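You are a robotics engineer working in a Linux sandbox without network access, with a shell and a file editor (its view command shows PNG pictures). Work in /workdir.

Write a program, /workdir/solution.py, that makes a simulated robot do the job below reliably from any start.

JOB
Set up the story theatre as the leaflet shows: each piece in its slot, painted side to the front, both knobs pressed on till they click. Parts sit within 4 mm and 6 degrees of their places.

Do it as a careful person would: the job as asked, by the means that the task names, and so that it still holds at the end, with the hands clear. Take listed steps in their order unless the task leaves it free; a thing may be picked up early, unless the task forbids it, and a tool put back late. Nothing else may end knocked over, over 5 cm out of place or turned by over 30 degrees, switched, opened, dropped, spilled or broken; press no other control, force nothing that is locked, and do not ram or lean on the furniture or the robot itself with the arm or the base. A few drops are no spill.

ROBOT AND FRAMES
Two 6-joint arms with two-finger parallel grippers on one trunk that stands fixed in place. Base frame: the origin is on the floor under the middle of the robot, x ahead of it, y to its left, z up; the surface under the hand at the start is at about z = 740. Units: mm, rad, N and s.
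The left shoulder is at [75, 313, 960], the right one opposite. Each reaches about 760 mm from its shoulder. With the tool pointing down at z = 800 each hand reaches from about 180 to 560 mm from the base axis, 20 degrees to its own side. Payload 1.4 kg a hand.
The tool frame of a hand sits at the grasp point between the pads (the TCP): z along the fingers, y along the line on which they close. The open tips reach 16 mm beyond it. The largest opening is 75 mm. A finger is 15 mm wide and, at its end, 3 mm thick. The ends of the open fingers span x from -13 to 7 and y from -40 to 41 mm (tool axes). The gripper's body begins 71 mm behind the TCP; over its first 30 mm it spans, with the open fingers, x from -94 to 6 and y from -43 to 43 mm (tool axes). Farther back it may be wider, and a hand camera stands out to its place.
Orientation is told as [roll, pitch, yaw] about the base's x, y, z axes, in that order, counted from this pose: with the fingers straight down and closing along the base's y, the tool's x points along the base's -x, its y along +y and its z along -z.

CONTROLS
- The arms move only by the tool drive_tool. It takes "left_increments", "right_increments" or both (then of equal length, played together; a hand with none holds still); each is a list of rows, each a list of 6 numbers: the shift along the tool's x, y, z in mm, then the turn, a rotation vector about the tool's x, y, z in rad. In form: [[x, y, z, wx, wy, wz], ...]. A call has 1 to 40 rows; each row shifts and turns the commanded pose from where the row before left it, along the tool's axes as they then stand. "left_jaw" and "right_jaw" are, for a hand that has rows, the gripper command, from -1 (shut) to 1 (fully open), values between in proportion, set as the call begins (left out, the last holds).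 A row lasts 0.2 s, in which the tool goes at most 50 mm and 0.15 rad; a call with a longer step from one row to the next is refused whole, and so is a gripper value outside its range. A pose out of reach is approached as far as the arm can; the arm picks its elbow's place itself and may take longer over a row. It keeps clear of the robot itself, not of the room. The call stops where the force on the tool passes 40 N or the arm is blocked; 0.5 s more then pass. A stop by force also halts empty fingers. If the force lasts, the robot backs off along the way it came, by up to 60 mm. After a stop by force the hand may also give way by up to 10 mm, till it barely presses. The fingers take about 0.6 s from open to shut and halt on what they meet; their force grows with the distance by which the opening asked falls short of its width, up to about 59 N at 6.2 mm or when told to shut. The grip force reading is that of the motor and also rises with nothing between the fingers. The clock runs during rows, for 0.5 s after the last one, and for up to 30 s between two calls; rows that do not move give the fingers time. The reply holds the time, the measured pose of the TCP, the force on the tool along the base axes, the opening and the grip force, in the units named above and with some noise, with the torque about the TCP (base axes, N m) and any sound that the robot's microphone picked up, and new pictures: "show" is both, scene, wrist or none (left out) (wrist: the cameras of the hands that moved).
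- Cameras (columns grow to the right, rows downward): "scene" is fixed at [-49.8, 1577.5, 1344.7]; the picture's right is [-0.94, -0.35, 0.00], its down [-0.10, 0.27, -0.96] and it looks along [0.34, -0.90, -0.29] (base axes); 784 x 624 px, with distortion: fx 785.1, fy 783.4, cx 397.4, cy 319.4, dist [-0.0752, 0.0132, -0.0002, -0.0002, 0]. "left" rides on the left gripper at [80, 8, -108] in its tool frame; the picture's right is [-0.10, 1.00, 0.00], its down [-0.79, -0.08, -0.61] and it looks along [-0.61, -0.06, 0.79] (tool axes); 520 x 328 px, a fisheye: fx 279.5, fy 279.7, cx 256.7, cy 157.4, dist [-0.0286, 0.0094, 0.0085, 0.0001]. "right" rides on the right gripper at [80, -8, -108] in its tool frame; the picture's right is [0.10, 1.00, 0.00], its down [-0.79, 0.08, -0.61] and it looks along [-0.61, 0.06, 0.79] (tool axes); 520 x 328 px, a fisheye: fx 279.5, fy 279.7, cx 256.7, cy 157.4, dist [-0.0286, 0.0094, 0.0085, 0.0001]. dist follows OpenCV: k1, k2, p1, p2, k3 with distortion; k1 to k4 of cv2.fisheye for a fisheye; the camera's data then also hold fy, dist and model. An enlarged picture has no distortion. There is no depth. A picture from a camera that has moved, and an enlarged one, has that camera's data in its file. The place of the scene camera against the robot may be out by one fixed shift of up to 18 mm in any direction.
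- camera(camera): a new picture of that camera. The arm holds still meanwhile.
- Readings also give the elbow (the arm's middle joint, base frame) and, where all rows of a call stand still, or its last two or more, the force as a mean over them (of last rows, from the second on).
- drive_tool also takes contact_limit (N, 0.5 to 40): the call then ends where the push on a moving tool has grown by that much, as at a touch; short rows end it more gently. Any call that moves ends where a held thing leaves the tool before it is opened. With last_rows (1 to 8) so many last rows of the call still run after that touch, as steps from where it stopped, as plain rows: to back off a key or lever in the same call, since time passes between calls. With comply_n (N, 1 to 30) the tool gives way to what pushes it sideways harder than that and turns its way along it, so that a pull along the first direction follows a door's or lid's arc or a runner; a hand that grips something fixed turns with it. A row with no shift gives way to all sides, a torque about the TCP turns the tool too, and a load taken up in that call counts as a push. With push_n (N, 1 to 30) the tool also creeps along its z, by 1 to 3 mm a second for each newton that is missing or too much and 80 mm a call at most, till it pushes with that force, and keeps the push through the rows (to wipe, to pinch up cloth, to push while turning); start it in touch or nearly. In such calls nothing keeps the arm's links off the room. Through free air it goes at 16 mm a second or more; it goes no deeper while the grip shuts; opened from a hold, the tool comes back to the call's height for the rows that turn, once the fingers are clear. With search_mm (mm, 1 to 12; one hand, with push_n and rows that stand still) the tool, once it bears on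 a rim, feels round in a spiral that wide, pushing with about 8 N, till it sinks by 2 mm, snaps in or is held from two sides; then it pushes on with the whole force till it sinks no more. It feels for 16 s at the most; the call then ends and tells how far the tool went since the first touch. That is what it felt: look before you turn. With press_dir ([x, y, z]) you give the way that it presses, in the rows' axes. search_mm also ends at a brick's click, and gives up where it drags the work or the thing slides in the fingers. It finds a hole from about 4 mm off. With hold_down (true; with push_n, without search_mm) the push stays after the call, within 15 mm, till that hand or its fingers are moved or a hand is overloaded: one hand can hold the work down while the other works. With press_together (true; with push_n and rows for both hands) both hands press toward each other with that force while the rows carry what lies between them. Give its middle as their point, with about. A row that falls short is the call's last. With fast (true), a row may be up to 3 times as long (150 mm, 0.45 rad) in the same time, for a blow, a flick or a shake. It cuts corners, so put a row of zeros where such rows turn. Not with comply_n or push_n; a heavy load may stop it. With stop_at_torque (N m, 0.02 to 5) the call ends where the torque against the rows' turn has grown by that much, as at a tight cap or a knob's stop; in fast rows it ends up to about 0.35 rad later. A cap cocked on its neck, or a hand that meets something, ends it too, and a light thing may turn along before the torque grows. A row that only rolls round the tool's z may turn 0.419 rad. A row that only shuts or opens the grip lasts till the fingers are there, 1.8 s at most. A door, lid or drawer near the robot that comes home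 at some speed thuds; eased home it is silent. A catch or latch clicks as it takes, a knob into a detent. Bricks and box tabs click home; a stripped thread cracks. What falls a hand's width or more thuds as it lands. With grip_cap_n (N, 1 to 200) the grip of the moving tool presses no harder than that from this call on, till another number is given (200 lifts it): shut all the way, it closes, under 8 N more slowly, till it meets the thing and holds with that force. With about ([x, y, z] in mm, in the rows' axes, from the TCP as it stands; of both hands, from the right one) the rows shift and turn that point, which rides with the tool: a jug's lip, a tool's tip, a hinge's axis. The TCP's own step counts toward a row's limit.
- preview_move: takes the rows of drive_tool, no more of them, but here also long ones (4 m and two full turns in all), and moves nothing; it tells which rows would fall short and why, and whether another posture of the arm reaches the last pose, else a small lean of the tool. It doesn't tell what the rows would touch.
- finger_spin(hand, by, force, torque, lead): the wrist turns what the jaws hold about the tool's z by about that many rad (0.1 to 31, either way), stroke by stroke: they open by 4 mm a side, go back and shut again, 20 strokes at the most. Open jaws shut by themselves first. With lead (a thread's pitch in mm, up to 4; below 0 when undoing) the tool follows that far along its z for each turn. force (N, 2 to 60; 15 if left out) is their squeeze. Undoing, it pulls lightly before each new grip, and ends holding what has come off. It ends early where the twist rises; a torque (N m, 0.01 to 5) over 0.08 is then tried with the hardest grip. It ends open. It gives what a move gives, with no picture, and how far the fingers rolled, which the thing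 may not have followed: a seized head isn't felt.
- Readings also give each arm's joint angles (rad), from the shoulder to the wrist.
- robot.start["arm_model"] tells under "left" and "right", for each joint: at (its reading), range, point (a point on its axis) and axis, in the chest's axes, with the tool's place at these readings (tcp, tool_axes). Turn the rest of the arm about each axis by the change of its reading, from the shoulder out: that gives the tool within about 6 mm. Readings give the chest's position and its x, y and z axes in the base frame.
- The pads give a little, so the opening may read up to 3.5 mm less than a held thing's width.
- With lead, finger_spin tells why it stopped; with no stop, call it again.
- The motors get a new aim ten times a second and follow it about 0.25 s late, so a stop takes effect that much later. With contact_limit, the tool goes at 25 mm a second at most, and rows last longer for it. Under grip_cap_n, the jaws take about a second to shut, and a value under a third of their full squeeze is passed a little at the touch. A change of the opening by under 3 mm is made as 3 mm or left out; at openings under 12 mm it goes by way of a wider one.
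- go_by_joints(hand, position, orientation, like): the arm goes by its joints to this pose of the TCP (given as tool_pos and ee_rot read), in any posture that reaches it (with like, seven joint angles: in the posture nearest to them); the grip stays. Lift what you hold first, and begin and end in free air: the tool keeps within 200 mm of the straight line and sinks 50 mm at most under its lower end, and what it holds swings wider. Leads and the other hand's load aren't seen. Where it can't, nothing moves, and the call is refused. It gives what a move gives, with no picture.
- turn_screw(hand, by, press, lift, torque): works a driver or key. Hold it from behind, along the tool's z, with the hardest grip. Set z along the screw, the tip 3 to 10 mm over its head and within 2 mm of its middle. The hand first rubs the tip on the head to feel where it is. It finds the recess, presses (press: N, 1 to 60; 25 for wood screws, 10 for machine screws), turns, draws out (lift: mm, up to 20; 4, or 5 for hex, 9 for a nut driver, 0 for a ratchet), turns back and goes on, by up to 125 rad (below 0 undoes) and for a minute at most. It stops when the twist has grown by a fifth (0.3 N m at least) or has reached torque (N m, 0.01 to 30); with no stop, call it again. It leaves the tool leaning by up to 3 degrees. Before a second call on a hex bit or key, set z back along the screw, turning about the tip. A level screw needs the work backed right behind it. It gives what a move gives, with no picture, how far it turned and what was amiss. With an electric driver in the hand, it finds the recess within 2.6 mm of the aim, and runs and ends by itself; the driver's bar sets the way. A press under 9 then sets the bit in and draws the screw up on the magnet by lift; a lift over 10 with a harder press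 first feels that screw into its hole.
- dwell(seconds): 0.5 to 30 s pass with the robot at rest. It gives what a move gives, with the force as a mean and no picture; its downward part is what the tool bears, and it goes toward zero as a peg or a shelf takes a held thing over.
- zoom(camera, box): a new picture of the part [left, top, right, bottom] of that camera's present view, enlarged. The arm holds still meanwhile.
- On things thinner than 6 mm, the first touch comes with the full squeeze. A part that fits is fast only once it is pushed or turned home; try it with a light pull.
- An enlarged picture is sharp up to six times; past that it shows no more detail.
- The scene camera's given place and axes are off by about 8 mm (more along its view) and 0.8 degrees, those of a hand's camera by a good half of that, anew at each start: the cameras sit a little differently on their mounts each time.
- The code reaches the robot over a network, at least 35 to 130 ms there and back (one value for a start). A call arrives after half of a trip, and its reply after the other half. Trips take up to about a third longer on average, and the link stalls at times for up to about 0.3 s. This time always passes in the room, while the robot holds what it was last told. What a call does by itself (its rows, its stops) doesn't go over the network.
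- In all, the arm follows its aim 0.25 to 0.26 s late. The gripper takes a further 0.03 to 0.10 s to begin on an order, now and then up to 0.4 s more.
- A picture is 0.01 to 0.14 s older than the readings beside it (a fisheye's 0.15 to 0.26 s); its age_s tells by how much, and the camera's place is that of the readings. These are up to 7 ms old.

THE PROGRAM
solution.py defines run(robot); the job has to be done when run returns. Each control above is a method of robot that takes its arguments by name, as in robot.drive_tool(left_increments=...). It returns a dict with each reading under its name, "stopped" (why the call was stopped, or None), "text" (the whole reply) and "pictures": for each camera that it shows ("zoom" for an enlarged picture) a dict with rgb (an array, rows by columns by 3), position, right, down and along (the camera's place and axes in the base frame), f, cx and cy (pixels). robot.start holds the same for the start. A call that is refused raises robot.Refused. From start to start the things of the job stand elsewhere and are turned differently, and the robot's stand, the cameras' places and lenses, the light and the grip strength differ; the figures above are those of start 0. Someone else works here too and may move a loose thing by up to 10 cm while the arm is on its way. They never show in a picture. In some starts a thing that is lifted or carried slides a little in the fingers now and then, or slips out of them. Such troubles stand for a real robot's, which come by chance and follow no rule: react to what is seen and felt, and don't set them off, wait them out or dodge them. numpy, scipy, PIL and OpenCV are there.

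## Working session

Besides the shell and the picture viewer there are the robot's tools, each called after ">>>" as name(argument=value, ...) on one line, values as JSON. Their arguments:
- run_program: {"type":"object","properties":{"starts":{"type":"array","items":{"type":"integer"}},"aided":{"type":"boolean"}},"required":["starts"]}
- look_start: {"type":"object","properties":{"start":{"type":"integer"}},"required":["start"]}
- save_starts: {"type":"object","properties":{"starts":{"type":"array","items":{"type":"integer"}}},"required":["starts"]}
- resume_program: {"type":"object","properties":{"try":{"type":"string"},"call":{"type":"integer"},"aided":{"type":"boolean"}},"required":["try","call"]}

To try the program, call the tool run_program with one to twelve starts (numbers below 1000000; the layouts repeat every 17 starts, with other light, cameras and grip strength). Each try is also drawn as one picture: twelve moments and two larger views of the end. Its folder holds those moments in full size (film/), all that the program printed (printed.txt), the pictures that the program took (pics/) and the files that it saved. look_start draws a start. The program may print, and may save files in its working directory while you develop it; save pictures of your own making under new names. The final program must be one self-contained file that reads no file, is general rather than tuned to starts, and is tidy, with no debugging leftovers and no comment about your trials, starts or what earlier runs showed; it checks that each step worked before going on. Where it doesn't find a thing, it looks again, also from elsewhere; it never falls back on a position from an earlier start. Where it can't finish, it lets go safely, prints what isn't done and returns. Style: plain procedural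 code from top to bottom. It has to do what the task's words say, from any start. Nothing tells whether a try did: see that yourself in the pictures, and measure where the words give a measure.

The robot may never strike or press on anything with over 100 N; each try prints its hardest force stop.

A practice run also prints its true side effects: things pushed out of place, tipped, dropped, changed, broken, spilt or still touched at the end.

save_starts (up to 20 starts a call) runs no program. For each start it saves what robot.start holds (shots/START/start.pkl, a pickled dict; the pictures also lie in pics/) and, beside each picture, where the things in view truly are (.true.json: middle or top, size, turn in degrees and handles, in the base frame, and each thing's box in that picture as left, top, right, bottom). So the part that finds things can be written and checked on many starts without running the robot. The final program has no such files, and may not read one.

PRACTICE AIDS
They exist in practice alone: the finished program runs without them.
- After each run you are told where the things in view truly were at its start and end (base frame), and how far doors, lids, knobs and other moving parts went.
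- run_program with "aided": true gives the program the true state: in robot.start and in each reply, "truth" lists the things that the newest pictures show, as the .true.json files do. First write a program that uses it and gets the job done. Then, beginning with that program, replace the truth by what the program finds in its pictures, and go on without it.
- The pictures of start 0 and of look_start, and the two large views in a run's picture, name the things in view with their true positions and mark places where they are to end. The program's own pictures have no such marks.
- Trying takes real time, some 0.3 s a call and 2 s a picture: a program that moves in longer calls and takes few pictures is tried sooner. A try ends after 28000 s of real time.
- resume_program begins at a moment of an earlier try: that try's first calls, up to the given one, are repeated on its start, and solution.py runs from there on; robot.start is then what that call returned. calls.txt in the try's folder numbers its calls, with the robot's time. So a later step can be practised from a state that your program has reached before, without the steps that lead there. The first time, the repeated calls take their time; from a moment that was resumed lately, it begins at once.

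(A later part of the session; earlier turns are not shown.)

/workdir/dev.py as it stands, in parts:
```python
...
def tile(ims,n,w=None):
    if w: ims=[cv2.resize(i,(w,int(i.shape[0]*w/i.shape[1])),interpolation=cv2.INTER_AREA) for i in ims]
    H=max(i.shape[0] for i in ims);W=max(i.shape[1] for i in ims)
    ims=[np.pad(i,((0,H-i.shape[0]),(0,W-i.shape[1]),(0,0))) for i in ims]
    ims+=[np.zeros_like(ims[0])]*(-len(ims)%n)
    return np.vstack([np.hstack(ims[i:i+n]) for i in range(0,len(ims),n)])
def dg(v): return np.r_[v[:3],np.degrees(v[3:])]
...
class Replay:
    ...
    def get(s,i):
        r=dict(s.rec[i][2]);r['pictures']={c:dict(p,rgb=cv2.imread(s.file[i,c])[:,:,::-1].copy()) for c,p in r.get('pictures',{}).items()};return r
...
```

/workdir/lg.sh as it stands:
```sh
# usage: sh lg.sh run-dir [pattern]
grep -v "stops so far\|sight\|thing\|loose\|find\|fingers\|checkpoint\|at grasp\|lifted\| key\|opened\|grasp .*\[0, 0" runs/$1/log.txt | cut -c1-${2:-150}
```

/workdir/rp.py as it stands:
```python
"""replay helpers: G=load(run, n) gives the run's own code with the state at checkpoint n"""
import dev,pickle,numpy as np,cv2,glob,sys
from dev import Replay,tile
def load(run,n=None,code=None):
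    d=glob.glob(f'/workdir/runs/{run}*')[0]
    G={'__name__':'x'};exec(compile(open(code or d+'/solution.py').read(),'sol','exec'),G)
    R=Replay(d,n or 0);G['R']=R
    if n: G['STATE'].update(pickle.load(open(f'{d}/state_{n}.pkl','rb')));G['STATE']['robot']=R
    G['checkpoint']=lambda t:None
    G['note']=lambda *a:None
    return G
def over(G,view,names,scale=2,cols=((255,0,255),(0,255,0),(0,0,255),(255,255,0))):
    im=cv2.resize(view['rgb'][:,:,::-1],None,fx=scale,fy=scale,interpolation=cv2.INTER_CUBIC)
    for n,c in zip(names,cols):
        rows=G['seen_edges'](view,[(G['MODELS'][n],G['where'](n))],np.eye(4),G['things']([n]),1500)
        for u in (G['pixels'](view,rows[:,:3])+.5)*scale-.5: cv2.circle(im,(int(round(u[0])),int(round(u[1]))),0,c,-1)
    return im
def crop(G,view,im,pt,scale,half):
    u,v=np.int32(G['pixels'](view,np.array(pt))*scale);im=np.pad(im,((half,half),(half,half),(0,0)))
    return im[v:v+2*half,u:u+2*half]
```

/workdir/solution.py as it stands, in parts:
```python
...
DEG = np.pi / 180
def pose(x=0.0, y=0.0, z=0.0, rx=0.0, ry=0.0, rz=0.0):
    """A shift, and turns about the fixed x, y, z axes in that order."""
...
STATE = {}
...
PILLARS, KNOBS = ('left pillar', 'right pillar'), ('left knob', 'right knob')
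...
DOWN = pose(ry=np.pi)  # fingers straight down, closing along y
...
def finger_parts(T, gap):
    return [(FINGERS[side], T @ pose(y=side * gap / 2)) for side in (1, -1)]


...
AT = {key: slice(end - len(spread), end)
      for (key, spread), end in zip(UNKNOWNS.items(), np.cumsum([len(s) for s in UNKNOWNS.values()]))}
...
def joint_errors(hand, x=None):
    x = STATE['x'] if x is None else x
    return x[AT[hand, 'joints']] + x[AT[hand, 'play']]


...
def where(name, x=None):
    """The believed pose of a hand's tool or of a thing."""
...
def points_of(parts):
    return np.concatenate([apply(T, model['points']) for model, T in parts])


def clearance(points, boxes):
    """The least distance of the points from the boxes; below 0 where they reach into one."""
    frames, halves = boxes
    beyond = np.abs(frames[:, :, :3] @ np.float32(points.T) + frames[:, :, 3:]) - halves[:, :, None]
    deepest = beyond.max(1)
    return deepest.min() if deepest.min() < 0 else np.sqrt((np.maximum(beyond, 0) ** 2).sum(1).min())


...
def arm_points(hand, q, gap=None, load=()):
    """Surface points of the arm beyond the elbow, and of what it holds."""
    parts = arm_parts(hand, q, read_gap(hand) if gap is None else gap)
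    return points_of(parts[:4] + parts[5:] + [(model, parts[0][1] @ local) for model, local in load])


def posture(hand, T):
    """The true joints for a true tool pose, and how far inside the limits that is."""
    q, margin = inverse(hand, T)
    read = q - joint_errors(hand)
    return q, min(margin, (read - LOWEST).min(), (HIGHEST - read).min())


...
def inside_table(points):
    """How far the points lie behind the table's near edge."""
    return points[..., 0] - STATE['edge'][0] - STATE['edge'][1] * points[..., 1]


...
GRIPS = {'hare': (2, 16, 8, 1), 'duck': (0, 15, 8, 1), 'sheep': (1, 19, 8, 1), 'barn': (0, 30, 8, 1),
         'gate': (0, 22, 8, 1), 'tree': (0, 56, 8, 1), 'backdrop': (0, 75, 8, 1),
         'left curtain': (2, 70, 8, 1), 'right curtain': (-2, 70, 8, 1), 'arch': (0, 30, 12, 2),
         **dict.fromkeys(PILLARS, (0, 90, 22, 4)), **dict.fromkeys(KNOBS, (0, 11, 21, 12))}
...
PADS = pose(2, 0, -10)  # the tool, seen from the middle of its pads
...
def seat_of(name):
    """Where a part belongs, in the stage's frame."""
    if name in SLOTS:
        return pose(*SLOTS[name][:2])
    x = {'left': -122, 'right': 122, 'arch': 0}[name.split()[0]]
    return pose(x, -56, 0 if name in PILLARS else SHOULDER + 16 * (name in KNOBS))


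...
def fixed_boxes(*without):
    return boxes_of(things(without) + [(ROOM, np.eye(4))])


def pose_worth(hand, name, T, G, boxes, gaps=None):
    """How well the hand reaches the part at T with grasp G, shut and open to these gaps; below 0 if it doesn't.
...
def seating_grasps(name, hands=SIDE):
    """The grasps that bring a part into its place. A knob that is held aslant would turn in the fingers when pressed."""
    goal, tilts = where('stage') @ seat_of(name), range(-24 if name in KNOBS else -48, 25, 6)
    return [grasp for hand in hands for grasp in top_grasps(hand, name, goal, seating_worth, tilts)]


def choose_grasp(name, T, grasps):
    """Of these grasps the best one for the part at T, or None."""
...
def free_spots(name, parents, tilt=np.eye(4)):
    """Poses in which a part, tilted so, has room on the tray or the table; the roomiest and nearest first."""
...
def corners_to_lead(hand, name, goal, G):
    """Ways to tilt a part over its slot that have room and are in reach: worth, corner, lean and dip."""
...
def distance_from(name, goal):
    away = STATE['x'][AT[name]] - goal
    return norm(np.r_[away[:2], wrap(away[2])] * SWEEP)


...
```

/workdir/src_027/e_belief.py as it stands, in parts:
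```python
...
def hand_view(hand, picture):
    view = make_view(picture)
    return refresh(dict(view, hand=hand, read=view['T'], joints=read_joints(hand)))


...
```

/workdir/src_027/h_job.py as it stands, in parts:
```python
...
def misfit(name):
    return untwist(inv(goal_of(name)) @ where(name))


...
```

```bash
cd /workdir; grep TROUBLE runs/027*/log.txt | cut -c10-110 | awk -F'TROUBLE' '{k=substr($1,1,7) $2; if(k!=p) {if(p) print l, "x"n; n=0; l=$0}; n++; p=k} END{print l,"x"n}'; grep -c "^\[[0-9]*\] over -\?1 " runs/027*/log.txt | cut -c15- | tr '\n' ' '; echo; sh lg.sh 027_start67 140 | awk '/grasp .* arch/{f=1} f' | head -70
```

```text
start63/log.txt:[521] TROUBLE the arch is not where it had been x1
start65/log.txt:[21] TROUBLE the stage is not where it had been x1
start65/log.txt:[555] TROUBLE no hand can pinch the stage x32
start67/log.txt:[641] TROUBLE the arch does not go into its place x1
start67/log.txt:[651] TROUBLE the arch does not sit in its place x1
start67/log.txt:[789] TROUBLE the arch does not go into its place x6
start67/log.txt:[1396] TROUBLE the arch cannot be set down anywhere x16
start70/log.txt:[624] TROUBLE the left knob cannot be handed over x12
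start70/log.txt:[850] TROUBLE the left knob is not where it had been x1
start70/log.txt:[871] TROUBLE the left knob cannot be handed over x3
start71/log.txt:[109] TROUBLE the duck cannot be handed over x11
start73/log.txt:[670] TROUBLE the right knob has moved x1
63/log.txt:6 64/log.txt:6 65/log.txt:4 66/log.txt:4 67/log.txt:69 68/log.txt:3 69/log.txt:5 70/log.txt:3 71/log.txt:3 72/log.txt:4 73/log.txt:4 74/log.txt:6 
[501] grasp right arch [0.37, -24, 0.0, 0.45, 0.42]
[509] shut 11.2 [-1.78  0.83  0.78  0.06 -0.11  0.44]
[518] measured arch [-5.17  0.42 62.4  -0.94  0.78 -0.56] 242.42
[521] measured arch [-3.34  3.94 27.86  0.6  -0.54  0.72] 242.92
[527] over -1 [False False] [-0.75 -0.19  0.31  0.07 -0.12  0.13]
[528]  peck [-1.    0.14 27.71  0.1  -1.37 -0.15] [3.66 5.34 3.11] None
[529]  peck [-1.22  0.43 27.13  0.09 -1.31 -0.26] [3.69 5.64 3.63] None
[530]  peck [-1.5   0.29 26.93  0.2  -1.2  -0.21] [3.85 5.22 3.49] None
[532] measured arch [-0.8  -0.83 27.66 -0.27 -0.43 -0.14] 245.65
[535] measured arch [-3.37  0.97 29.59  0.21 -0.93 -0.16] 243.65
[541] over -1 [False False] [-1.51  0.05  0.15 -0.12 -0.22 -0.  ]
[542]  peck [-0.9   0.25 27.61  0.05 -1.3  -0.08] [-0.51 -0.35  1.95] None
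[543]  peck [-0.91  0.25 27.52  0.05 -1.3  -0.08] [1.35 1.54 3.67] None
[545] measured arch [-0.08 -0.57 28.58 -0.12 -0.77 -0.28] 245.92
[548] measured arch [ 1.09 -1.64 32.4   0.11  0.94  0.07] 244.06
[550] over 1 [False False] [ 0.26  0.2  -0.33  0.02  0.16 -0.08]
[551]  peck [-3.46  1.97 22.92  0.26  2.36  0.05] [1.74 2.15 1.82] None
[552]  peck [-4.63  1.45 20.56  0.21  2.65 -0.02] [1.07 1.32 2.57] None
[553]  peck [-4.64  1.6  19.47  0.11  2.65 -0.07] [0.81 0.88 3.02] None
[555] measured arch [-1.8   1.81 19.45 -0.22  3.58  0.16] 241.05
[558] measured arch [ 0.31 -0.86 23.36 -0.54  2.84  0.7 ] 244.5
[564] over -1 [False  True] [-0.26  1.15  0.22 -0.08 -0.21  0.22]
[565]  peck [-0.22 -0.7  20.42  0.02  1.96 -0.3 ] [1.04 1.65 2.03] None
[566]  peck [-0.03 -0.58 18.63  0.02  1.96 -0.24] [-0.1  -0.31  2.73] None
[567]  peck [-0.32 -0.59 17.55  0.02  1.96 -0.3 ] [0.74 1.11 3.91] None
[569] measured arch [ 0.65  0.58 17.86 -0.07  3.79  0.23] 245.96
[572] measured arch [ 0.71  0.86 18.87 -0.19  3.47  0.25] 246.63
[574] over -1 [False  True] [ 0.16  0.22 -0.3  -0.14  0.06  0.07]
[575]  peck [-2.28  1.26 21.88  0.16  1.82  0.  ] [4.35 7.07 3.62] None
[576]  peck [-2.17  1.16 21.88  0.16  1.82  0.  ] [4.   6.81 3.92] None
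[578] measured arch [-2.89  1.16 22.06  0.1   2.21  0.13] 239.96
[581] measured arch [ 2.55 -6.32 27.72 -0.29  1.14 -1.1 ] 243.99
[587] over -1 [False  True] [-2.46  0.09 -0.1  -0.17 -0.49 -0.45]
[588]  peck [-7.9   1.72 26.53  0.67  3.77  0.14] [-0.93 -1.51  5.39] None
[590] measured arch [-0.77  1.17 27.3   0.51  0.43 -0.46] 241.53
[593] measured arch [-3.09 -2.49 31.16  0.45  2.29 -2.22] 234.49
[599] over 1 [False False] [ 1.38  0.42  1.43 -0.24  0.03 -0.05]
[600]  peck [-3.23  0.41 27.44  0.2   1.56  0.08] [1.39 1.87 2.67] None
[601]  peck [-3.03  0.34 27.64  0.1   1.44  0.15] [-1.1  -1.07  0.86] None
[603] measured arch [-7.63  4.06 26.42  0.14  0.23  1.74] 243.77
[606] measured arch [ 2.1   1.33 33.47 -0.24  0.47  1.39] 244.13
[612] over 1 [False False] [-0.53 -0.79 -0.75  0.06 -0.26  0.16]
[613]  peck [-2.18  1.59 25.55  0.22  1.66 -0.08] [1.88 3.43 1.12] None
[614]  peck [-3.49  2.6  21.81  0.39  2.    0.05] [3.12 4.38 2.9 ] None
[615]  peck [-3.91  2.01 21.83  0.39  1.89 -0.07] [3.22 4.99 3.38] None
[617] measured arch [-1.7   2.04 20.92  0.45  2.71 -0.04] 242.02
[620] measured arch [ 2.03 -0.78 26.62 -0.31  1.66  0.56] 246.89
[626] over -1 [False  True] [-3.72 -1.79 -1.26  0.26 -0.57 -0.18]
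[627]  peck [-0.14 -2.44 17.93 -0.04  2.05 -0.06] [-0.51 -0.7   0.78] None
[628]  peck [ 0.05 -2.52 16.93 -0.04  2.05 -0.06] [3.33 4.98 3.91] None
[629]  peck [ 0.33 -2.61 16.93 -0.04  1.93 -0.06] [4.   6.09 4.05] None
[631] measured arch [ 0.88 -0.98 16.87 -0.22  4.51  1.15] 246.63
[634] measured arch [-0.69  1.67 21.58 -0.08  3.08 -0.19] 244.21
[636] over -1 [False  True] [ 0.48 -0.06 -0.13 -0.03  0.03  0.09]
[637]  peck [ 0.51  2.01 17.22  0.01  1.96 -0.1 ] [3.31 6.07 0.91] None
[638]  peck [ 1.11  1.76 12.07  0.01  1.84 -0.1 ] [2.43 4.56 1.58] None
[639]  peck [ 1.67  1.54  6.92 -0.09  1.6  -0.15] [1.35 2.4  1.57] None
[641] measured arch [-0.01  1.85  7.28 -0.21  1.4   0.21] 244.0
[641] TROUBLE the arch does not go into its place
[644] measured arch [-0.08  1.84  7.32 -0.26  1.4   0.22] 243.8
[645] pressed [ 6.05  0.81  0.33  0.4  -1.4   0.34] [ 0.13 -1.59 11.84] None
[647] wider lz stage 6 0.7 0.71 [-0.65  0.46  0.  ]
[647] wider lz stage 3 0.7 0.71 [ 0.23 -0.1  -0.  ]
[647] measured arch [-0.14  2.6   2.15  0.24 -0.06  0.1 ] 243.93
[651] placed arch [-5.14  9.52  0.81 -0.54  0.18  1.66] [1.21 0.41]
[651] TROUBLE the arch does not sit in its place
[651] grasp left arch [0.49, -12, 0.0, 0.45, 0.42]
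[660] shut 11.2 [-0.11  0.34  0.39  0.39 -0.01  0.25]
[665] measured arch [-6.51  7.93 59.65 -0.68  0.37  3.17] 250.33
[668] measured arch [-3.99  3.29 36.71  0.03 -1.42  0.56] 250.36
```

```bash
cd /workdir && grep -v "stops so far\|sight\|wider" runs/027_start70/log.txt | awk '/done arch/{f=1} f' | head -70 | cut -c1-150
```

```text
[606] checkpoint done arch
[610] loose r left knob 0.86 0.92 1.0 [ 408.74 -333.49  746.  ]
[613] loose r left knob 0.83 0.94 1.0 [ 408.66 -333.38  746.14]
[614] at grasp [-1.43  0.33 -0.5  -0.06 -0.33 -0.02]
[615] shut 19.9 [-1.19  0.51 -0.28  0.06 -0.33 -0.02]
[616] lifted [ 0.8  -0.47 -3.52] 19.9 None
[616] checkpoint taken left knob
[617] thing left knob 0.96 [ 0.07  0.47 -0.14  0.   -0.    0.  ]
[622] opened [ 0.35  0.04 -0.49  0.    0.06 -0.05]
[624] loose r left knob 0.91 0.97 1.0 [ 389.54 -319.94  746.11]
[624] TROUBLE the left knob cannot be handed over
[627] loose r left knob 0.93 0.92 1.0 [ 390.18 -318.91  745.94]
[630] loose r left knob 0.71 0.94 1.0 [ 389.43 -318.51  746.03]
[630] loose r left knob 0.72 0.94 1.0 [ 389.41 -318.53  746.08]
[631] at grasp [ 0.54 -0.18 -0.76  0.08  0.26 -0.4 ]
[632] shut 19.2 [ 0.43 -0.29 -0.64  0.08  0.26 -0.4 ]
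[633] lifted [ 0.8   0.15 -3.81] 19.2 None
[633] checkpoint taken left knob
[634] thing left knob 0.95 [ 0.1  -0.58  0.21  0.    0.    0.  ]
[639] opened [ 0.16  0.42 -0.79 -0.29  0.   -0.  ]
[641] loose r left knob 0.84 0.94 1.0 [ 386.77 -319.64  746.06]
[641] TROUBLE the left knob cannot be handed over
[644] loose r left knob 0.87 0.94 1.0 [ 387.64 -319.77  746.14]
[647] loose r left knob 0.57 0.81 1.0 [ 387.23 -318.67  746.03]
[647] loose r left knob 0.56 0.86 1.0 [ 387.21 -318.64  746.07]
[647] loose r left knob 0.78 0.51 0.33 [ 417.7  -276.9   745.94]
[649] at grasp [-0.23 -1.07  0.18  0.02  0.1  -0.  ]
[650] shut 19.9 [ 0.07  1.03  0.25 -0.26  0.11  0.  ]
[651] lifted [ 0.6  -1.01 -3.9 ] 19.6 None
[651] checkpoint taken left knob
[652] thing left knob 0.85 [-0.39  0.26 -0.28 -0.   -0.    0.  ]
[657] opened [ 0.96 -4.17 -0.29  0.93  0.33  0.  ]
[660] loose r left knob 0.79 0.92 1.0 [ 386.66 -319.68  746.13]
[660] loose r left knob 0.8 0.92 1.0 [ 386.63 -319.66  746.16]
[660] loose r left knob 0.76 0.42 0.33 [ 417.62 -276.47  745.86]
[660] TROUBLE the left knob cannot be handed over
[663] loose r left knob 0.89 0.89 1.0 [ 386.74 -319.85  746.  ]
[667] loose r left knob 0.62 0.92 1.0 [ 387.18 -319.39  746.21]
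[667] loose r left knob 0.66 0.92 1.0 [ 387.13 -319.36  746.2 ]
[667] loose r left knob 0.95 0.42 0.25 [ 417.35 -275.85  746.07]
[668] at grasp [ 1.15  0.02 -0.51  0.05  0.07 -0.31]
[669] shut 19.9 [ 0.84 -0.06 -0.5   0.05  0.02 -0.31]
[670] lifted [ 0.45 -0.44 -4.  ] 19.9 None
[670] checkpoint taken left knob
[671] thing left knob 0.82 [-0.38  0.21 -0.11  0.    0.    0.  ]
[676] opened [-0.05 -0.3  -0.81  0.    0.   -0.06]
[678] loose r left knob 0.85 0.94 1.0 [ 385.05 -319.35  745.93]
[678] TROUBLE the left knob cannot be handed over
[680] loose r left knob 0.78 0.94 1.0 [ 384.98 -320.16  746.2 ]
[680] loose r left knob 0.74 0.94 1.0 [ 384.95 -320.18  746.17]
[680] loose r left knob 0.91 0.46 0.33 [ 417.76 -277.94  745.69]
[682] loose r left knob 0.54 0.92 1.0 [ 384.4  -319.69  745.98]
[682] loose r left knob 0.62 0.86 1.0 [ 385.13 -319.64  746.04]
[682] loose r left knob 0.9 0.51 0.33 [ 417.55 -277.54  745.66]
[683] at grasp [ 0.96 -1.    0.14  0.26  0.1   0.24]
[684] shut 19.6 [ 0.71  0.47  0.32 -0.26  0.05  0.24]
[685] lifted [ 0.32 -0.18 -3.9 ] 19.2 None
[685] checkpoint taken left knob
[686] thing left knob 0.92 [-0.38  0.37 -0.47 -0.   -0.    0.  ]
[691] opened [ 1.36 -4.05 -0.15  0.7   0.28 -0.29]
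[694] loose r left knob 0.71 0.94 1.0 [ 386.83 -319.38  746.05]
[694] loose r left knob 0.71 0.94 1.0 [ 386.84 -319.34  746.11]
[694] loose r left knob 0.89 0.65 0.44 [ 418.77 -276.74  745.75]
[694] TROUBLE the left knob cannot be handed over
[696] loose r left knob 0.82 0.94 1.0 [ 386.79 -319.42  746.22]
[698] loose r left knob 0.7 0.92 1.0 [ 386.68 -319.24  746.38]
[698] loose r left knob 0.75 0.92 1.0 [ 386.62 -319.19  746.41]
[698] loose r left knob 0.87 0.46 0.33 [ 418.47 -276.64  745.69]
[699] at grasp [-0.49 -0.14 -0.07 -0.14 -0.06  0.04]
[700] shut 19.2 [-0.68 -0.15 -0.18 -0.09 -0.06  0.16]
```

```bash
cd /workdir && grep -v "stops so far\|sight\|wider\|guess" runs/027_start71/log.txt | awk '/done hare/{f=1} f' | head -50 | cut -c1-150; sh lg.sh 027_start67 140 | awk '/grasp left arch/{f=1} f' | grep -v peck | head -50
```

```text
[79] checkpoint done hare
[79] way board 8 21.86
[79] pinch left [  0.   -45.    25.27  23.49  -0.   178.46] 8 40.0 8 8
[85] over [-0.75  0.55  0.57  0.03 -0.16 -0.16]
[87] in [-0.56 -1.2  -1.28  0.35 -0.23  0.22] None
[88] pinched 7.2
[90] slid [-0.07  1.3   0.64  0.01  0.2   0.21] [-2.76  0.91  1.09] None
[93] now [373.02 340.63 -87.05] [371.99 340.79 274.94]
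[96] thing duck 0.86 [ 0.11  0.02 -0.03  0.02  0.02  0.05]
[98] thing duck 0.79 [ 0.02  0.01 -0.02  0.02 -0.   -0.  ]
[99] at grasp [-0.04  1.16  0.56 -0.26  0.4  -0.16]
[100] shut 7.2 [ 0.01  0.66  0.66 -0.15  0.4  -0.15]
[101] lifted [ 0.24 -0.01 -3.73] 7.2 None
[101] checkpoint taken duck
[102] thing duck 0.82 [-1.16  0.09 -0.14 -0.22  0.12  0.24]
[108] opened [ 0.1  -0.19 -0.5   0.11 -0.    0.01]
[109] TROUBLE the duck cannot be handed over
[109] checkpoint seek duck
[115] fallen duck 0.79 [240.6  515.86 749.94] [-0.02 -0.01  1.  ]
[117] thing duck 0.97 [-0.65 -1.62 -0.06 -0.    0.24  0.44]
[120] thing duck 0.96 [-0.21 -0.25  0.77 -0.03  0.01 -0.1 ]
[121] at grasp [-0.48  0.35  0.81 -0.06 -0.32 -0.58]
[122] shut 32.9 [-0.37  0.16  0.91 -0.   -0.32 -0.58]
[123] lifted [ 0.87  0.25 -3.5 ] 32.9 None
[123] checkpoint taken duck
[124] thing duck 0.64 [-0.13  0.74  0.96  0.67 -0.71  0.61]
[129] opened [-0.09  0.12 -0.5   0.05 -0.   -0.12]
[130] TROUBLE the duck cannot be handed over
[130] checkpoint seek duck
[136] fallen duck 0.84 [239.12 517.18 752.4 ] [-0.  0.  1.]
[139] thing duck 0.94 [-0.18 -0.35  0.33 -0.54  0.16 -0.45]
[141] thing duck 0.89 [-0.02 -0.2   0.7  -0.53 -0.03  0.49]
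[143] at grasp [ 0.7  -0.18  0.79 -0.01  0.26  0.06]
[144] shut 7.4 [ 0.4  -0.2   0.68  0.11  0.15 -0.05]
[145] lifted [ 0.52  0.18 -3.59] 7.4 None
[145] checkpoint taken duck
[146] thing duck 0.97 [-0.85  0.04  0.7   0.07 -0.05  0.05]
[151] opened [ 0.09 -0.21 -0.42  0.   -0.    0.11]
[152] TROUBLE the duck cannot be handed over
[152] checkpoint seek duck
[158] fallen duck 0.49 [242.43 521.56 752.43] [-0.02 -0.08  1.  ]
[160] thing duck 0.92 [ 0.71 -0.94  0.2  -0.2   0.39  1.18]
[163] thing duck 0.97 [-0.02  0.19  0.06  0.06  0.17 -0.36]
[164] at grasp [-0.42 -0.74  0.18  0.18 -0.12 -0.52]
[165] shut 7.4 [-0.44 -0.53  0.17  0.18 -0.12 -0.51]
[166] lifted [ 0.77  0.17 -3.46] 7.4 None
[166] checkpoint taken duck
[167] thing duck 0.96 [-0.32 -0.02  0.62  0.13 -0.04  0.26]
[172] opened [ 0.2  -0.09 -0.49  0.11  0.11 -0.01]
[173] TROUBLE the duck cannot be handed over
[651] grasp left arch [0.49, -12, 0.0, 0.45, 0.42]
[660] shut 11.2 [-0.11  0.34  0.39  0.39 -0.01  0.25]
[665] measured arch [-6.51  7.93 59.65 -0.68  0.37  3.17] 250.33
[668] measured arch [-3.99  3.29 36.71  0.03 -1.42  0.56] 250.36
[672] over -1 [False False] [-0.32  0.57  0.07 -0.05 -0.14 -0.01]
[677] measured arch [-2.97 -2.98 20.35 -0.19 -1.59 -1.53] 251.37
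[680] measured arch [ 0.45 -2.25 21.25 -0.5  -2.72 -0.85] 249.29
[686] over 1 [ True False] [-0.75 -0.75 -0.08  0.1  -0.22 -0.07]
[691] measured arch [ 1.06  0.26 19.42  0.23 -2.19 -0.22] 242.87
[694] measured arch [-0.02 -1.61 21.69 -0.45 -2.32 -0.72] 244.91
[700] over 1 [ True False] [-1.   -0.77 -0.78  0.14 -0.25 -0.12]
[705] measured arch [ 1.79 -0.54 18.7   0.05 -2.44 -0.45] 240.72
[708] measured arch [-1.61 -0.47 22.92 -0.4  -2.11 -0.36] 248.23
[710] over 1 [ True False] [ 0.16 -0.    0.04 -0.23  0.22 -0.09]
[715] measured arch [ 0.91  1.7  18.32  0.22 -2.63  0.73] 242.94
[718] measured arch [-0.99 -1.81 23.64 -0.36 -2.    0.43] 247.66
[723] over 1 [ True False] [ 0.31 -0.33  0.43  0.05  0.25  0.15]
[727] measured arch [-0.44 -0.41 18.84  0.   -2.39 -0.27] 245.64
[730] measured arch [ 0.16 -0.64 22.39 -0.1  -2.08 -0.42] 244.57
[736] over 1 [ True False] [ 0.55 -0.9   0.53  0.08  0.07 -0.26]
[741] measured arch [ 1.21  0.4  19.19  0.   -2.21  0.33] 242.28
[744] measured arch [-0.53 -0.95 22.8  -0.19 -2.14 -0.23] 245.91
[750] over 1 [ True False] [ 0.18 -0.03 -0.93 -0.12 -0.04 -0.25]
[755] measured arch [-0.68  0.71 19.46 -0.06 -2.05  0.26] 246.17
[758] measured arch [-1.37 -1.54 22.49 -0.12 -2.11 -0.36] 247.91
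[761] over 1 [ True False] [ 0.61 -0.09 -0.03  0.21  0.27  0.09]
[765] measured arch [ 1.07 -0.79 18.75  0.25 -2.48 -0.33] 242.25
[768] measured arch [ 0.58  0.02 21.94 -0.22 -2.1   0.08] 243.52
[774] over 1 [ True False] [-0.66  0.35 -0.23 -0.1  -0.14  0.01]
[779] measured arch [ 1.03  1.28 18.77  0.09 -2.38  0.29] 242.29
[782] measured arch [-1.95 -1.19 22.   -0.34 -2.05 -0.4 ] 248.46
[784] over 1 [ True False] [-0.15  0.33 -0.   -0.07  0.29  0.17]
[789] measured arch [-0.79  0.42 17.74  0.15 -2.9   0.1 ] 246.1
[789] TROUBLE the arch does not go into its place
[794] measured arch [-3.31  4.   60.91  0.43 -0.62  0.84] 252.13
[797] measured arch [-5.67  1.93 35.5   0.21 -0.49  0.69] 252.27
[801] over -1 [False False] [ 0.46  0.15 -0.23 -0.31 -0.07  0.2 ]
[806] measured arch [-3.57  0.01 20.36 -0.51 -2.03 -0.12] 252.31
[809] measured arch [-1.05 -0.99 22.84 -0.28 -2.32 -0.28] 246.91
[810] over 1 [ True False] [ 0.49  0.12 -0.14  0.01  0.3  -0.02]
[814] measured arch [ 0.8   0.25 20.01  0.13 -2.28 -0.1 ] 241.76
[817] measured arch [-0.05 -1.08 22.43 -0.28 -2.01 -0.56] 243.95
[823] over 1 [ True False] [-0.   -0.08  0.12  0.16  0.13 -0.07]
[827] measured arch [ 0.01  0.2  19.12 -0.06 -2.68 -0.14] 242.71
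[830] measured arch [-0.37 -0.63 22.09 -0.4  -2.4  -0.48] 243.97
[836] over 1 [ True False] [-0.81  0.35  0.16 -0.03 -0.13 -0.08]
[841] measured arch [-0.61  0.51 19.83  0.08 -2.29  0.23] 245.01
[844] measured arch [-1.39 -0.95 23.16 -0.25 -1.9  -0.37] 247.2
[850] over 1 [ True False] [ 0.75  0.3  -0.18 -0.03 -0.01 -0.15]
[854] measured arch [ 0.08 -0.84 20.22 -0.27 -2.09 -0.5 ] 243.79
```

```bash
cd /workdir && grep checkpoint runs/027_start67/log.txt | tail -18 | tr '\n' ' '; grep "measured arch" runs/027_start67/log.txt | tail -3; cat > t28.py <<'E'
from rp import *
import sys
G=load('027_start67',int(sys.argv[1]));g=type('G',(),{'__getattr__':lambda s,k:G[k]})()
R=G['R'];n=int(sys.argv[1]);ims=[]
for i in (n-2,n-1):
    h=R.rec[i][1]['camera'];v=g.hand_view(h,list(R.get(i)['pictures'].values())[0])
    ims.append(over(G,v,['arch','left pillar','right pillar','stage'],2))
print([g.dg(g.misfit(p)) for p in g.PILLARS])
cv2.imwrite('v/a.png',tile(ims,2,750))
E
python3 t28.py 794
```

```text
[476] checkpoint above right pillar [501] checkpoint done right pillar [510] checkpoint taken arch [518] checkpoint above arch [641] checkpoint taken arch [644] checkpoint above arch [661] checkpoint taken arch [665] checkpoint above arch [790] checkpoint taken arch [794] checkpoint above arch [912] checkpoint taken arch [916] checkpoint above arch [1038] checkpoint taken arch [1042] checkpoint above arch [1154] checkpoint taken arch [1158] checkpoint above arch [1280] checkpoint taken arch [1284] checkpoint above arch [1381] measured arch [ 2.65 -1.07 18.9   0.03 -2.36  0.1 ] 240.47
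[1384] measured arch [-4.84  1.83 22.14 -0.32 -2.02 -0.79] 240.41
[1395] measured arch [-3.42  1.53 16.85 -0.3  -3.17  0.11] 241.75
[array([ 0.5 , -0.1 ,  0.02, -3.5 ,  1.74, -0.45]), array([ 0.39,  0.46, -0.09, -0.13, -0.22,  1.18])]
```

View /workdir/v/a.png

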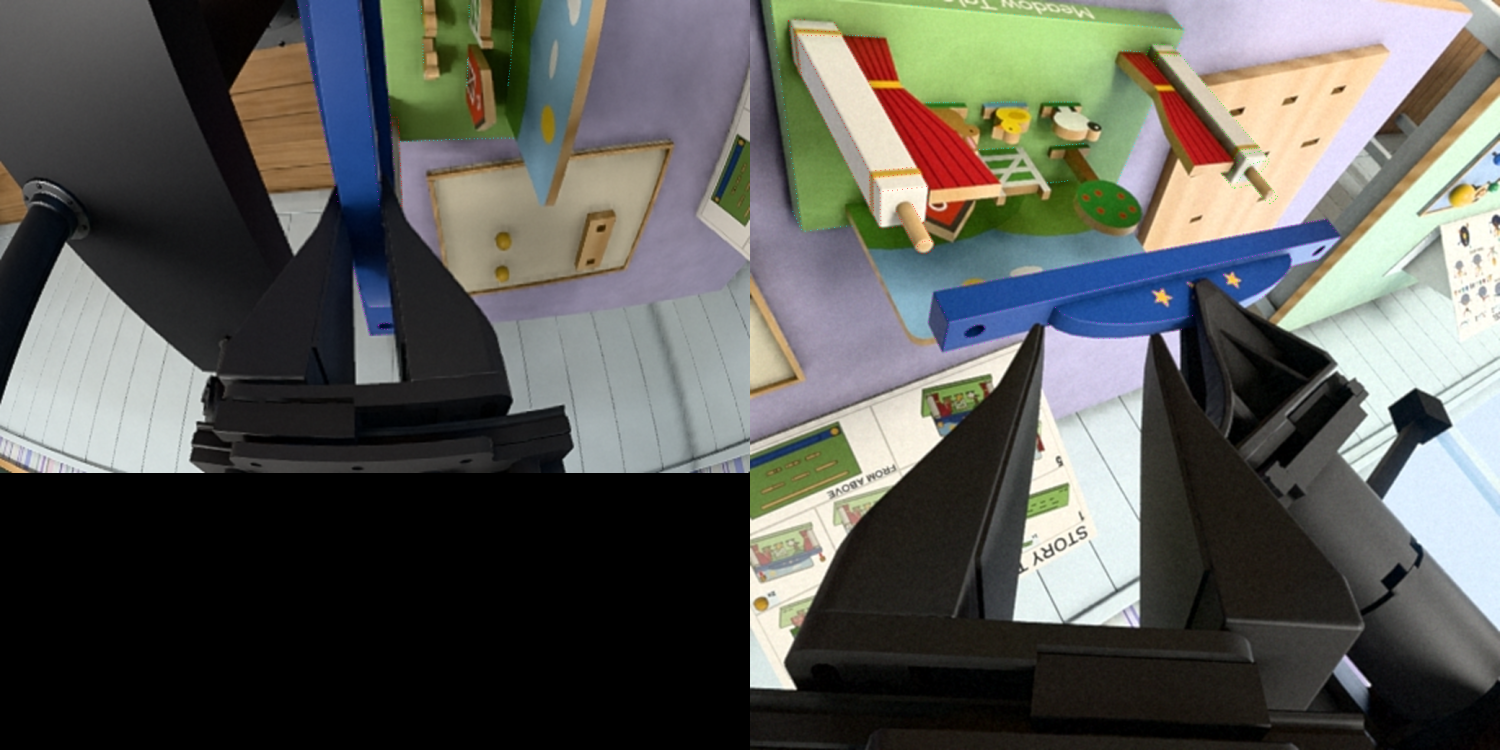

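```bash
cd /workdir && cat > t29.py <<'E'
import pickle
from solution import *
def st(r,n): STATE.clear();STATE.update(pickle.load(open(f'runs/027_start{r}/state_{n}.pkl','rb')))
st(71,79);name='duck';print(STATE['x'][AT['stage']],STATE['stage place'])
gs=seating_grasps(name);print([(g['hand'],g['tilt'],g['up'],round(g['last'],2)) for g in gs])
goal=where('stage')@seat_of(name);boxes=fixed_boxes(name);x,z,w,_=GRIPS[name]
for a in (0,np.pi):
  for tilt in range(-48,25,6):
    for up in(0,3,6):
        G=pose(x,0,z+up,ry=tilt*DEG,rz=a)@DOWN@PADS;q,m=posture('left',goal@G)
        if m>0: print(round(a),tilt,up,round(m,2),round(pose_worth('left',name,goal,G,boxes),2),[round(c[0],2) for c in corners_to_lead('left',name,goal,G)][:3],round(clearance(arm_points('left',q,24),boxes),1),round(clearance(points_of(finger_parts(goal@G,8)),boxes),1))
st(70,606);name='left knob';print(STATE['x'][AT['stage']],STATE['x'][AT['tray']],STATE['edge'])
gs=[g for g in seating_grasps(name) if g['last']>.3];print({(g['hand'],g['tilt']) for g in gs})
for T in free_spots(name,['tray','table']): print(T[:3,3],bool(choose_grasp(name,T,gs)),end='; ')
E
python3 t29.py; grep "checkpoint done" runs/027_start65/log.txt | tail -6
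```

```text
[331.5   36.49  -1.6 ] [330.    30.48  -1.57]
[('left', -48, 0.0, 0.4), ('left', -48, 3.0, 0.41), ('left', -42, 0.0, 0.41), ('left', -42, 3.0, 0.43), ('left', -36, 0.0, 0.41), ('left', -36, 3.0, 0.43), ('left', -30, 0.0, 0.42), ('left', -30, 3.0, 0.43), ('left', -24, 0.0, 0.42), ('left', -24, 3.0, 0.43), ('left', -18, 0.0, 0.43), ('left', -18, 3.0, 0.43), ('left', -12, 0.0, 0.43), ('left', -12, 3.0, 0.43), ('left', -6, 0.0, 0.43), ('left', -6, 3.0, 0.43), ('left', 0, 3.0, 0.41), ('right', -36, 0.0, 0.41), ('right', -36, 3.0, 0.43), ('right', -30, 0.0, 0.42), ('right', -30, 3.0, 0.43), ('right', -24, 0.0, 0.42), ('right', -24, 3.0, 0.43), ('right', -18, 0.0, 0.43), ('right', -18, 3.0, 0.43), ('right', -12, 0.0, 0.43), ('right', -12, 3.0, 0.43), ('right', -6, 0.0, 0.43), ('right', -6, 3.0, 0.43), ('right', 0, 0.0, 0.43), ('right', 0, 3.0, 0.43), ('right', 6, 0.0, 0.41), ('right', 6, 3.0, 0.4), ('right', 12, 0.0, 0.24), ('right', 12, 3.0, 0.23)]
0 -48 0 0.68 0.4 [0.4, 0.39, 0.39] 4.3 4.3
0 -48 3 0.68 0.44 [0.41, 0.39, 0.39] 7.3 7.3
0 -48 6 0.68 0.45 [0.42, 0.39, 0.39] 10.3 10.3
0 -42 0 0.74 0.41 [0.43, 0.39, 0.39] 4.5 4.5
0 -42 3 0.74 0.44 [0.43, 0.39, 0.39] 7.5 7.5
0 -42 6 0.74 0.45 [0.43, 0.39, 0.39] 10.5 10.5
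0 -36 0 0.8 0.41 [0.43, 0.4, 0.39] 4.9 4.9
0 -36 3 0.81 0.45 [0.43, 0.4, 0.39] 7.9 7.9
0 -36 6 0.81 0.45 [0.43, 0.39, 0.39] 10.9 10.9
0 -30 0 0.88 0.42 [0.43, 0.41, 0.39] 5.3 5.3
0 -30 3 0.88 0.45 [0.43, 0.41, 0.39] 8.3 8.3
0 -30 6 0.88 0.45 [0.43, 0.4, 0.39] 11.3 11.3
0 -24 0 0.96 0.42 [0.43, 0.43, 0.39] 5.9 5.9
0 -24 3 0.96 0.45 [0.43, 0.43, 0.39] 8.9 8.9
0 -24 6 0.97 0.45 [0.43, 0.42, 0.39] 11.9 11.9
0 -18 0 1.05 0.43 [0.43, 0.43, 0.39] 6.5 6.5
0 -18 3 1.05 0.45 [0.43, 0.43, 0.39] 9.5 9.5
0 -18 6 1.05 0.45 [0.43, 0.43, 0.39] 12.5 12.5
0 -12 0 1.0 0.44 [0.43, 0.43, 0.3] 7.3 7.3
0 -12 3 0.99 0.45 [0.43, 0.43, 0.3] 10.3 10.3
0 -12 6 0.97 0.45 [0.43, 0.43, 0.39] 13.3 13.3
0 -6 0 0.88 0.44 [0.43, 0.43, 0.3] 8.1 7.0
0 -6 3 0.87 0.45 [0.43, 0.43, 0.3] 11.1 9.2
0 -6 6 0.87 0.45 [0.43, 0.43, 0.3] 13.5 10.1
0 0 0 0.77 -1 [0.43, 0.43, 0.3] 9.0 1.9
0 0 3 0.76 0.41 [0.43, 0.43, 0.3] 10.1 4.6
0 0 6 0.75 0.43 [0.43, 0.43, 0.3] 10.9 6.2
0 6 0 0.66 -1 [0.43, 0.43, 0.3] 8.5 1.0
0 6 3 0.65 -1 [0.43, 0.43, 0.3] 9.0 1.0
0 6 6 0.64 0.39 [0.43, 0.43, 0.3] 9.5 3.3
0 12 0 0.54 -1 [0.43, 0.38, 0.29] 8.1 1.0
0 12 3 0.53 -1 [0.43, 0.38, 0.29] 9.0 1.0
0 12 6 0.52 -1 [0.43, 0.37, 0.3] 9.0 1.0
0 18 0 0.41 -1 [0.41, 0.27, 0.26] 7.7 1.0
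0 18 3 0.4 -1 [0.42, 0.28, 0.26] 9.0 1.0
0 18 6 0.39 -1 [0.43, 0.29, 0.27] 9.0 1.0
0 24 0 0.28 -1 [0.39, 0.14] 7.5 1.0
0 24 3 0.27 -1 [0.4, 0.26, 0.14] 9.0 1.0
0 24 6 0.26 -1 [0.41, 0.27, 0.14] 9.0 1.0
[337.2   37.44  -1.54] [ 488.86 -284.21    4.66] (244.69565217391303, 0.021739130434782608)
{('left', -12), ('left', -6), ('left', 24), ('left', -24), ('left', -18)}
[ 386.91 -318.96  745.5 ] False; [ 446.83 -322.08  745.5 ] False; [ 374.33 -368.38  745.5 ] False; [ 465.25 -353.08  745.5 ] False; [ 468.36 -293.16  745.5 ] False; [ 486.78 -324.16  745.5 ] False; [ 494.17 -374.61  745.5 ] False; [ 381.08 -238.55  745.5 ] False; [ 470.44 -253.21  745.5 ] False; [ 441.52 -231.68  745.5 ] False; [ 499.36 -274.75  745.5 ] False; [ 412.6  -210.15  745.5 ] False; [ 501.44 -234.8   745.5 ] False; [ 472.52 -213.27  745.5 ] False; [ 443.6  -191.74  745.5 ] False; [ 400.  -480.   739.5] False; [ 383.68 -188.62  745.5 ] False; [ 440.  -480.   739.5] False; [ 360.  -480.   739.5] False; [ 480.  -480.   739.5] False; [ 503.52 -194.85  745.5 ] False; [ 532.44 -216.38  745.5 ] False; [ 320.  -480.   739.5] False; [ 520.  -480.   739.5] False; [ 400.  -520.   739.5] False; [477] checkpoint done right curtain
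[555] checkpoint done left pillar
[595] checkpoint done right pillar
[642] checkpoint done arch
[679] checkpoint done left knob
[707] checkpoint done right knob
```

```bash
cd /workdir && cat > t29.py <<'E'
import pickle
from solution import *
def st(r,n): STATE.clear();STATE.update(pickle.load(open(f'runs/027_start{r}/state_{n}.pkl','rb')))
st(71,79);name='duck';print(STATE['x'][AT['board']],joint_errors('left')/DEG)
for b in (None,(373.02,340.63,-87.05*DEG)):
  if b: STATE['x'][AT['board']]=b
  goal=where(name);boxes=fixed_boxes(name);x,z,w,_=GRIPS[name];print(goal[:3,3])
  for a in (0,np.pi):
    for tilt in range(-48,25,12):
        G=pose(x,0,z+3,ry=tilt*DEG,rz=a)@DOWN@PADS;q,m=posture('left',goal@G)
        print(round(a),tilt,q,round(m,2),round(pose_worth('left',name,goal,G,boxes),2),round(clearance(arm_points('left',q,24),boxes),1))
st(65,555);name='stage';print(STATE['x'][AT[name]],STATE['stage place'],distance_from(name,STATE['stage place']),inside_table(np.array([(where('stage') @ seat_of(pillar))[:2, 3] for pillar in PILLARS])))
E
python3 t29.py; sh lg.sh 027_start65 | awk -F'[][]' '$2>=477 && $2<=556' | grep -v "TROUBLE\|wider" | uniq | head -40
```

```text
[365.97 378.04   4.5 ] [-3.19 -0.11 -0.3  -0.7   3.67  0.4 ]
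[253.47 401.92 756.  ]
0 -48 [ 0.76  0.66  2.02  1.21 -0.44 -2.71] -0.66 -1 7.3
0 -36 [ 0.69  0.47  2.2   0.99 -0.38 -2.57] -0.51 -1 7.9
0 -24 [ 0.59  0.3   2.36  0.79 -0.29 -2.42] -0.36 -1 8.9
0 -12 [ 0.47  0.16  2.52  0.6  -0.16 -2.26] -0.21 -1 10.3
0 0 [ 0.32  0.07  2.65  0.42 -0.   -2.1 ] -0.05 -1 -4.9
0 12 [ 0.14  0.06  2.74  0.26  0.2  -1.93] 0.12 -1 -12.8
0 24 [-0.03  0.15  2.8   0.11  0.41 -1.76] 0.25 -1 -15.1
3 -48 [ 0.01  0.1   2.84 -0.03  0.81  1.25] 0.21 -1 -20.3
3 -36 [0.19 0.02 2.79 0.06 0.57 1.09] 0.26 -1 -17.5
3 -24 [0.36 0.03 2.7  0.18 0.35 0.96] 0.35 -1 -4.3
3 -12 [0.5  0.11 2.57 0.32 0.16 0.85] 0.48 0.45 7.6
3 0 [0.62 0.24 2.43 0.47 0.   0.75] 0.62 0.45 12.0
3 12 [ 0.7   0.4   2.27  0.63 -0.13  0.65] 0.78 0.45 11.1
3 24 [ 0.77  0.58  2.1   0.81 -0.23  0.55] 0.71 0.41 10.1
[258.17 334.71 756.  ]
0 -48 [ 0.62  0.45  2.34  0.88 -0.68 -2.33] -0.28 -1 2.2
0 -36 [ 0.49  0.28  2.47  0.7  -0.56 -2.1 ] -0.05 -1 7.9
0 -24 [ 0.33  0.14  2.56  0.57 -0.4  -1.88] 0.17 -1 2.1
0 -12 [ 0.15  0.08  2.61  0.47 -0.21 -1.67] 0.38 -1 -4.5
0 0 [-0.04  0.09  2.62  0.42 -0.   -1.48] 0.43 -1 -5.3
0 12 [-0.21  0.18  2.6   0.42  0.2  -1.3 ] 0.45 -1 -1.0
0 24 [-0.35  0.33  2.54  0.45  0.38 -1.13] 0.51 0.45 10.5
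3 -48 [-0.32  0.36  2.48  0.69  0.76  2.1 ] -0.04 -1 7.3
3 -36 [-0.17  0.19  2.57  0.54  0.61  1.84] 0.22 0.2 5.0
3 -24 [0.01 0.09 2.62 0.46 0.42 1.62] 0.43 -1 -5.0
3 -12 [0.2  0.07 2.62 0.42 0.21 1.42] 0.43 -1 -4.3
3 0 [0.37 0.13 2.58 0.43 0.   1.25] 0.47 -1 2.2
3 12 [ 0.52  0.25  2.51  0.48 -0.19  1.09] 0.54 0.45 11.1
3 24 [ 0.64  0.4   2.41  0.57 -0.34  0.94] 0.64 0.41 10.1
[321.92  44.65  -1.45] [330.    13.61  -1.57] 37.81297434075913 [18.93 44.12]
[477] placed right curtain [-0.74 -0.1  -0.59 -0.32 -0.45  0.26] [-0.59 -0.59]
[477] way board 11 7.1
[477] pinch left [ -3.85 -80.    11.27   0.   -15.     0.  ] 61.6 6 11 11
[485] over [ 0.2  -0.38  0.38  0.13 -0.08  0.14]
[487] in [-0.19  1.39 -1.71  0.01 -0.13 -0.2 ] None
[488] pinched 61.1
[490] slid [ 1.34 -4.1  -1.4  -0.92  0.15 -0.1 ] [-6.39 -0.41 -2.77] None
[493] now [445.76 316.92 -98.86] [447.11 315.96 -99.68]
[493] grasp right left pillar [0.31, -30, 0.0, 0.45, 0.38]
[501] shut 21.1 [-0.75  0.35  0.57  0.07 -0.05 -0.21]
[510] measured left pillar [ 7.87 -9.08 41.28 -2.38 -0.94  0.34] 
[516] corner (-1, 1) 9.33 [-1.34  3.11  0.3 ]
[527] measured left pillar [ 17.08   4.38  14.17 -10.02  -6.61  -3.49] 
[527]   true [18.95 -2.49  0.4 ]
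[529] measured left pillar [ 17.17   4.51  14.2  -10.05  -6.49  -2.83] 
[534] corner (-1, 1) 9.33 [4.2  2.31 1.79]
[543] measured left pillar [ -0.61   1.74  10.65 -10.88  -3.46  -0.35] 
[543]   true [ 0.2   0.65 -2.85]
[547] pressed [ 3.51  0.76  1.    0.63 -0.53  0.25] [-4.09 -8.25  6.23] None
[548] pressed [ 2.39  1.72  0.68  0.28 -0.49  0.16] [-4.03 -8.86  7.37] None
[550] measured left pillar [-0.43  0.81  0.8  -0.25  0.08 -0.17] 
[555] placed left pillar [-0.44  0.5   0.1   0.73  0.11 -0.08] [0.1 0.1]
[555] way stage 6 2.66
[555] grasp right right pillar [0.38, -18, 0.0, 0.45, 0.4]
```

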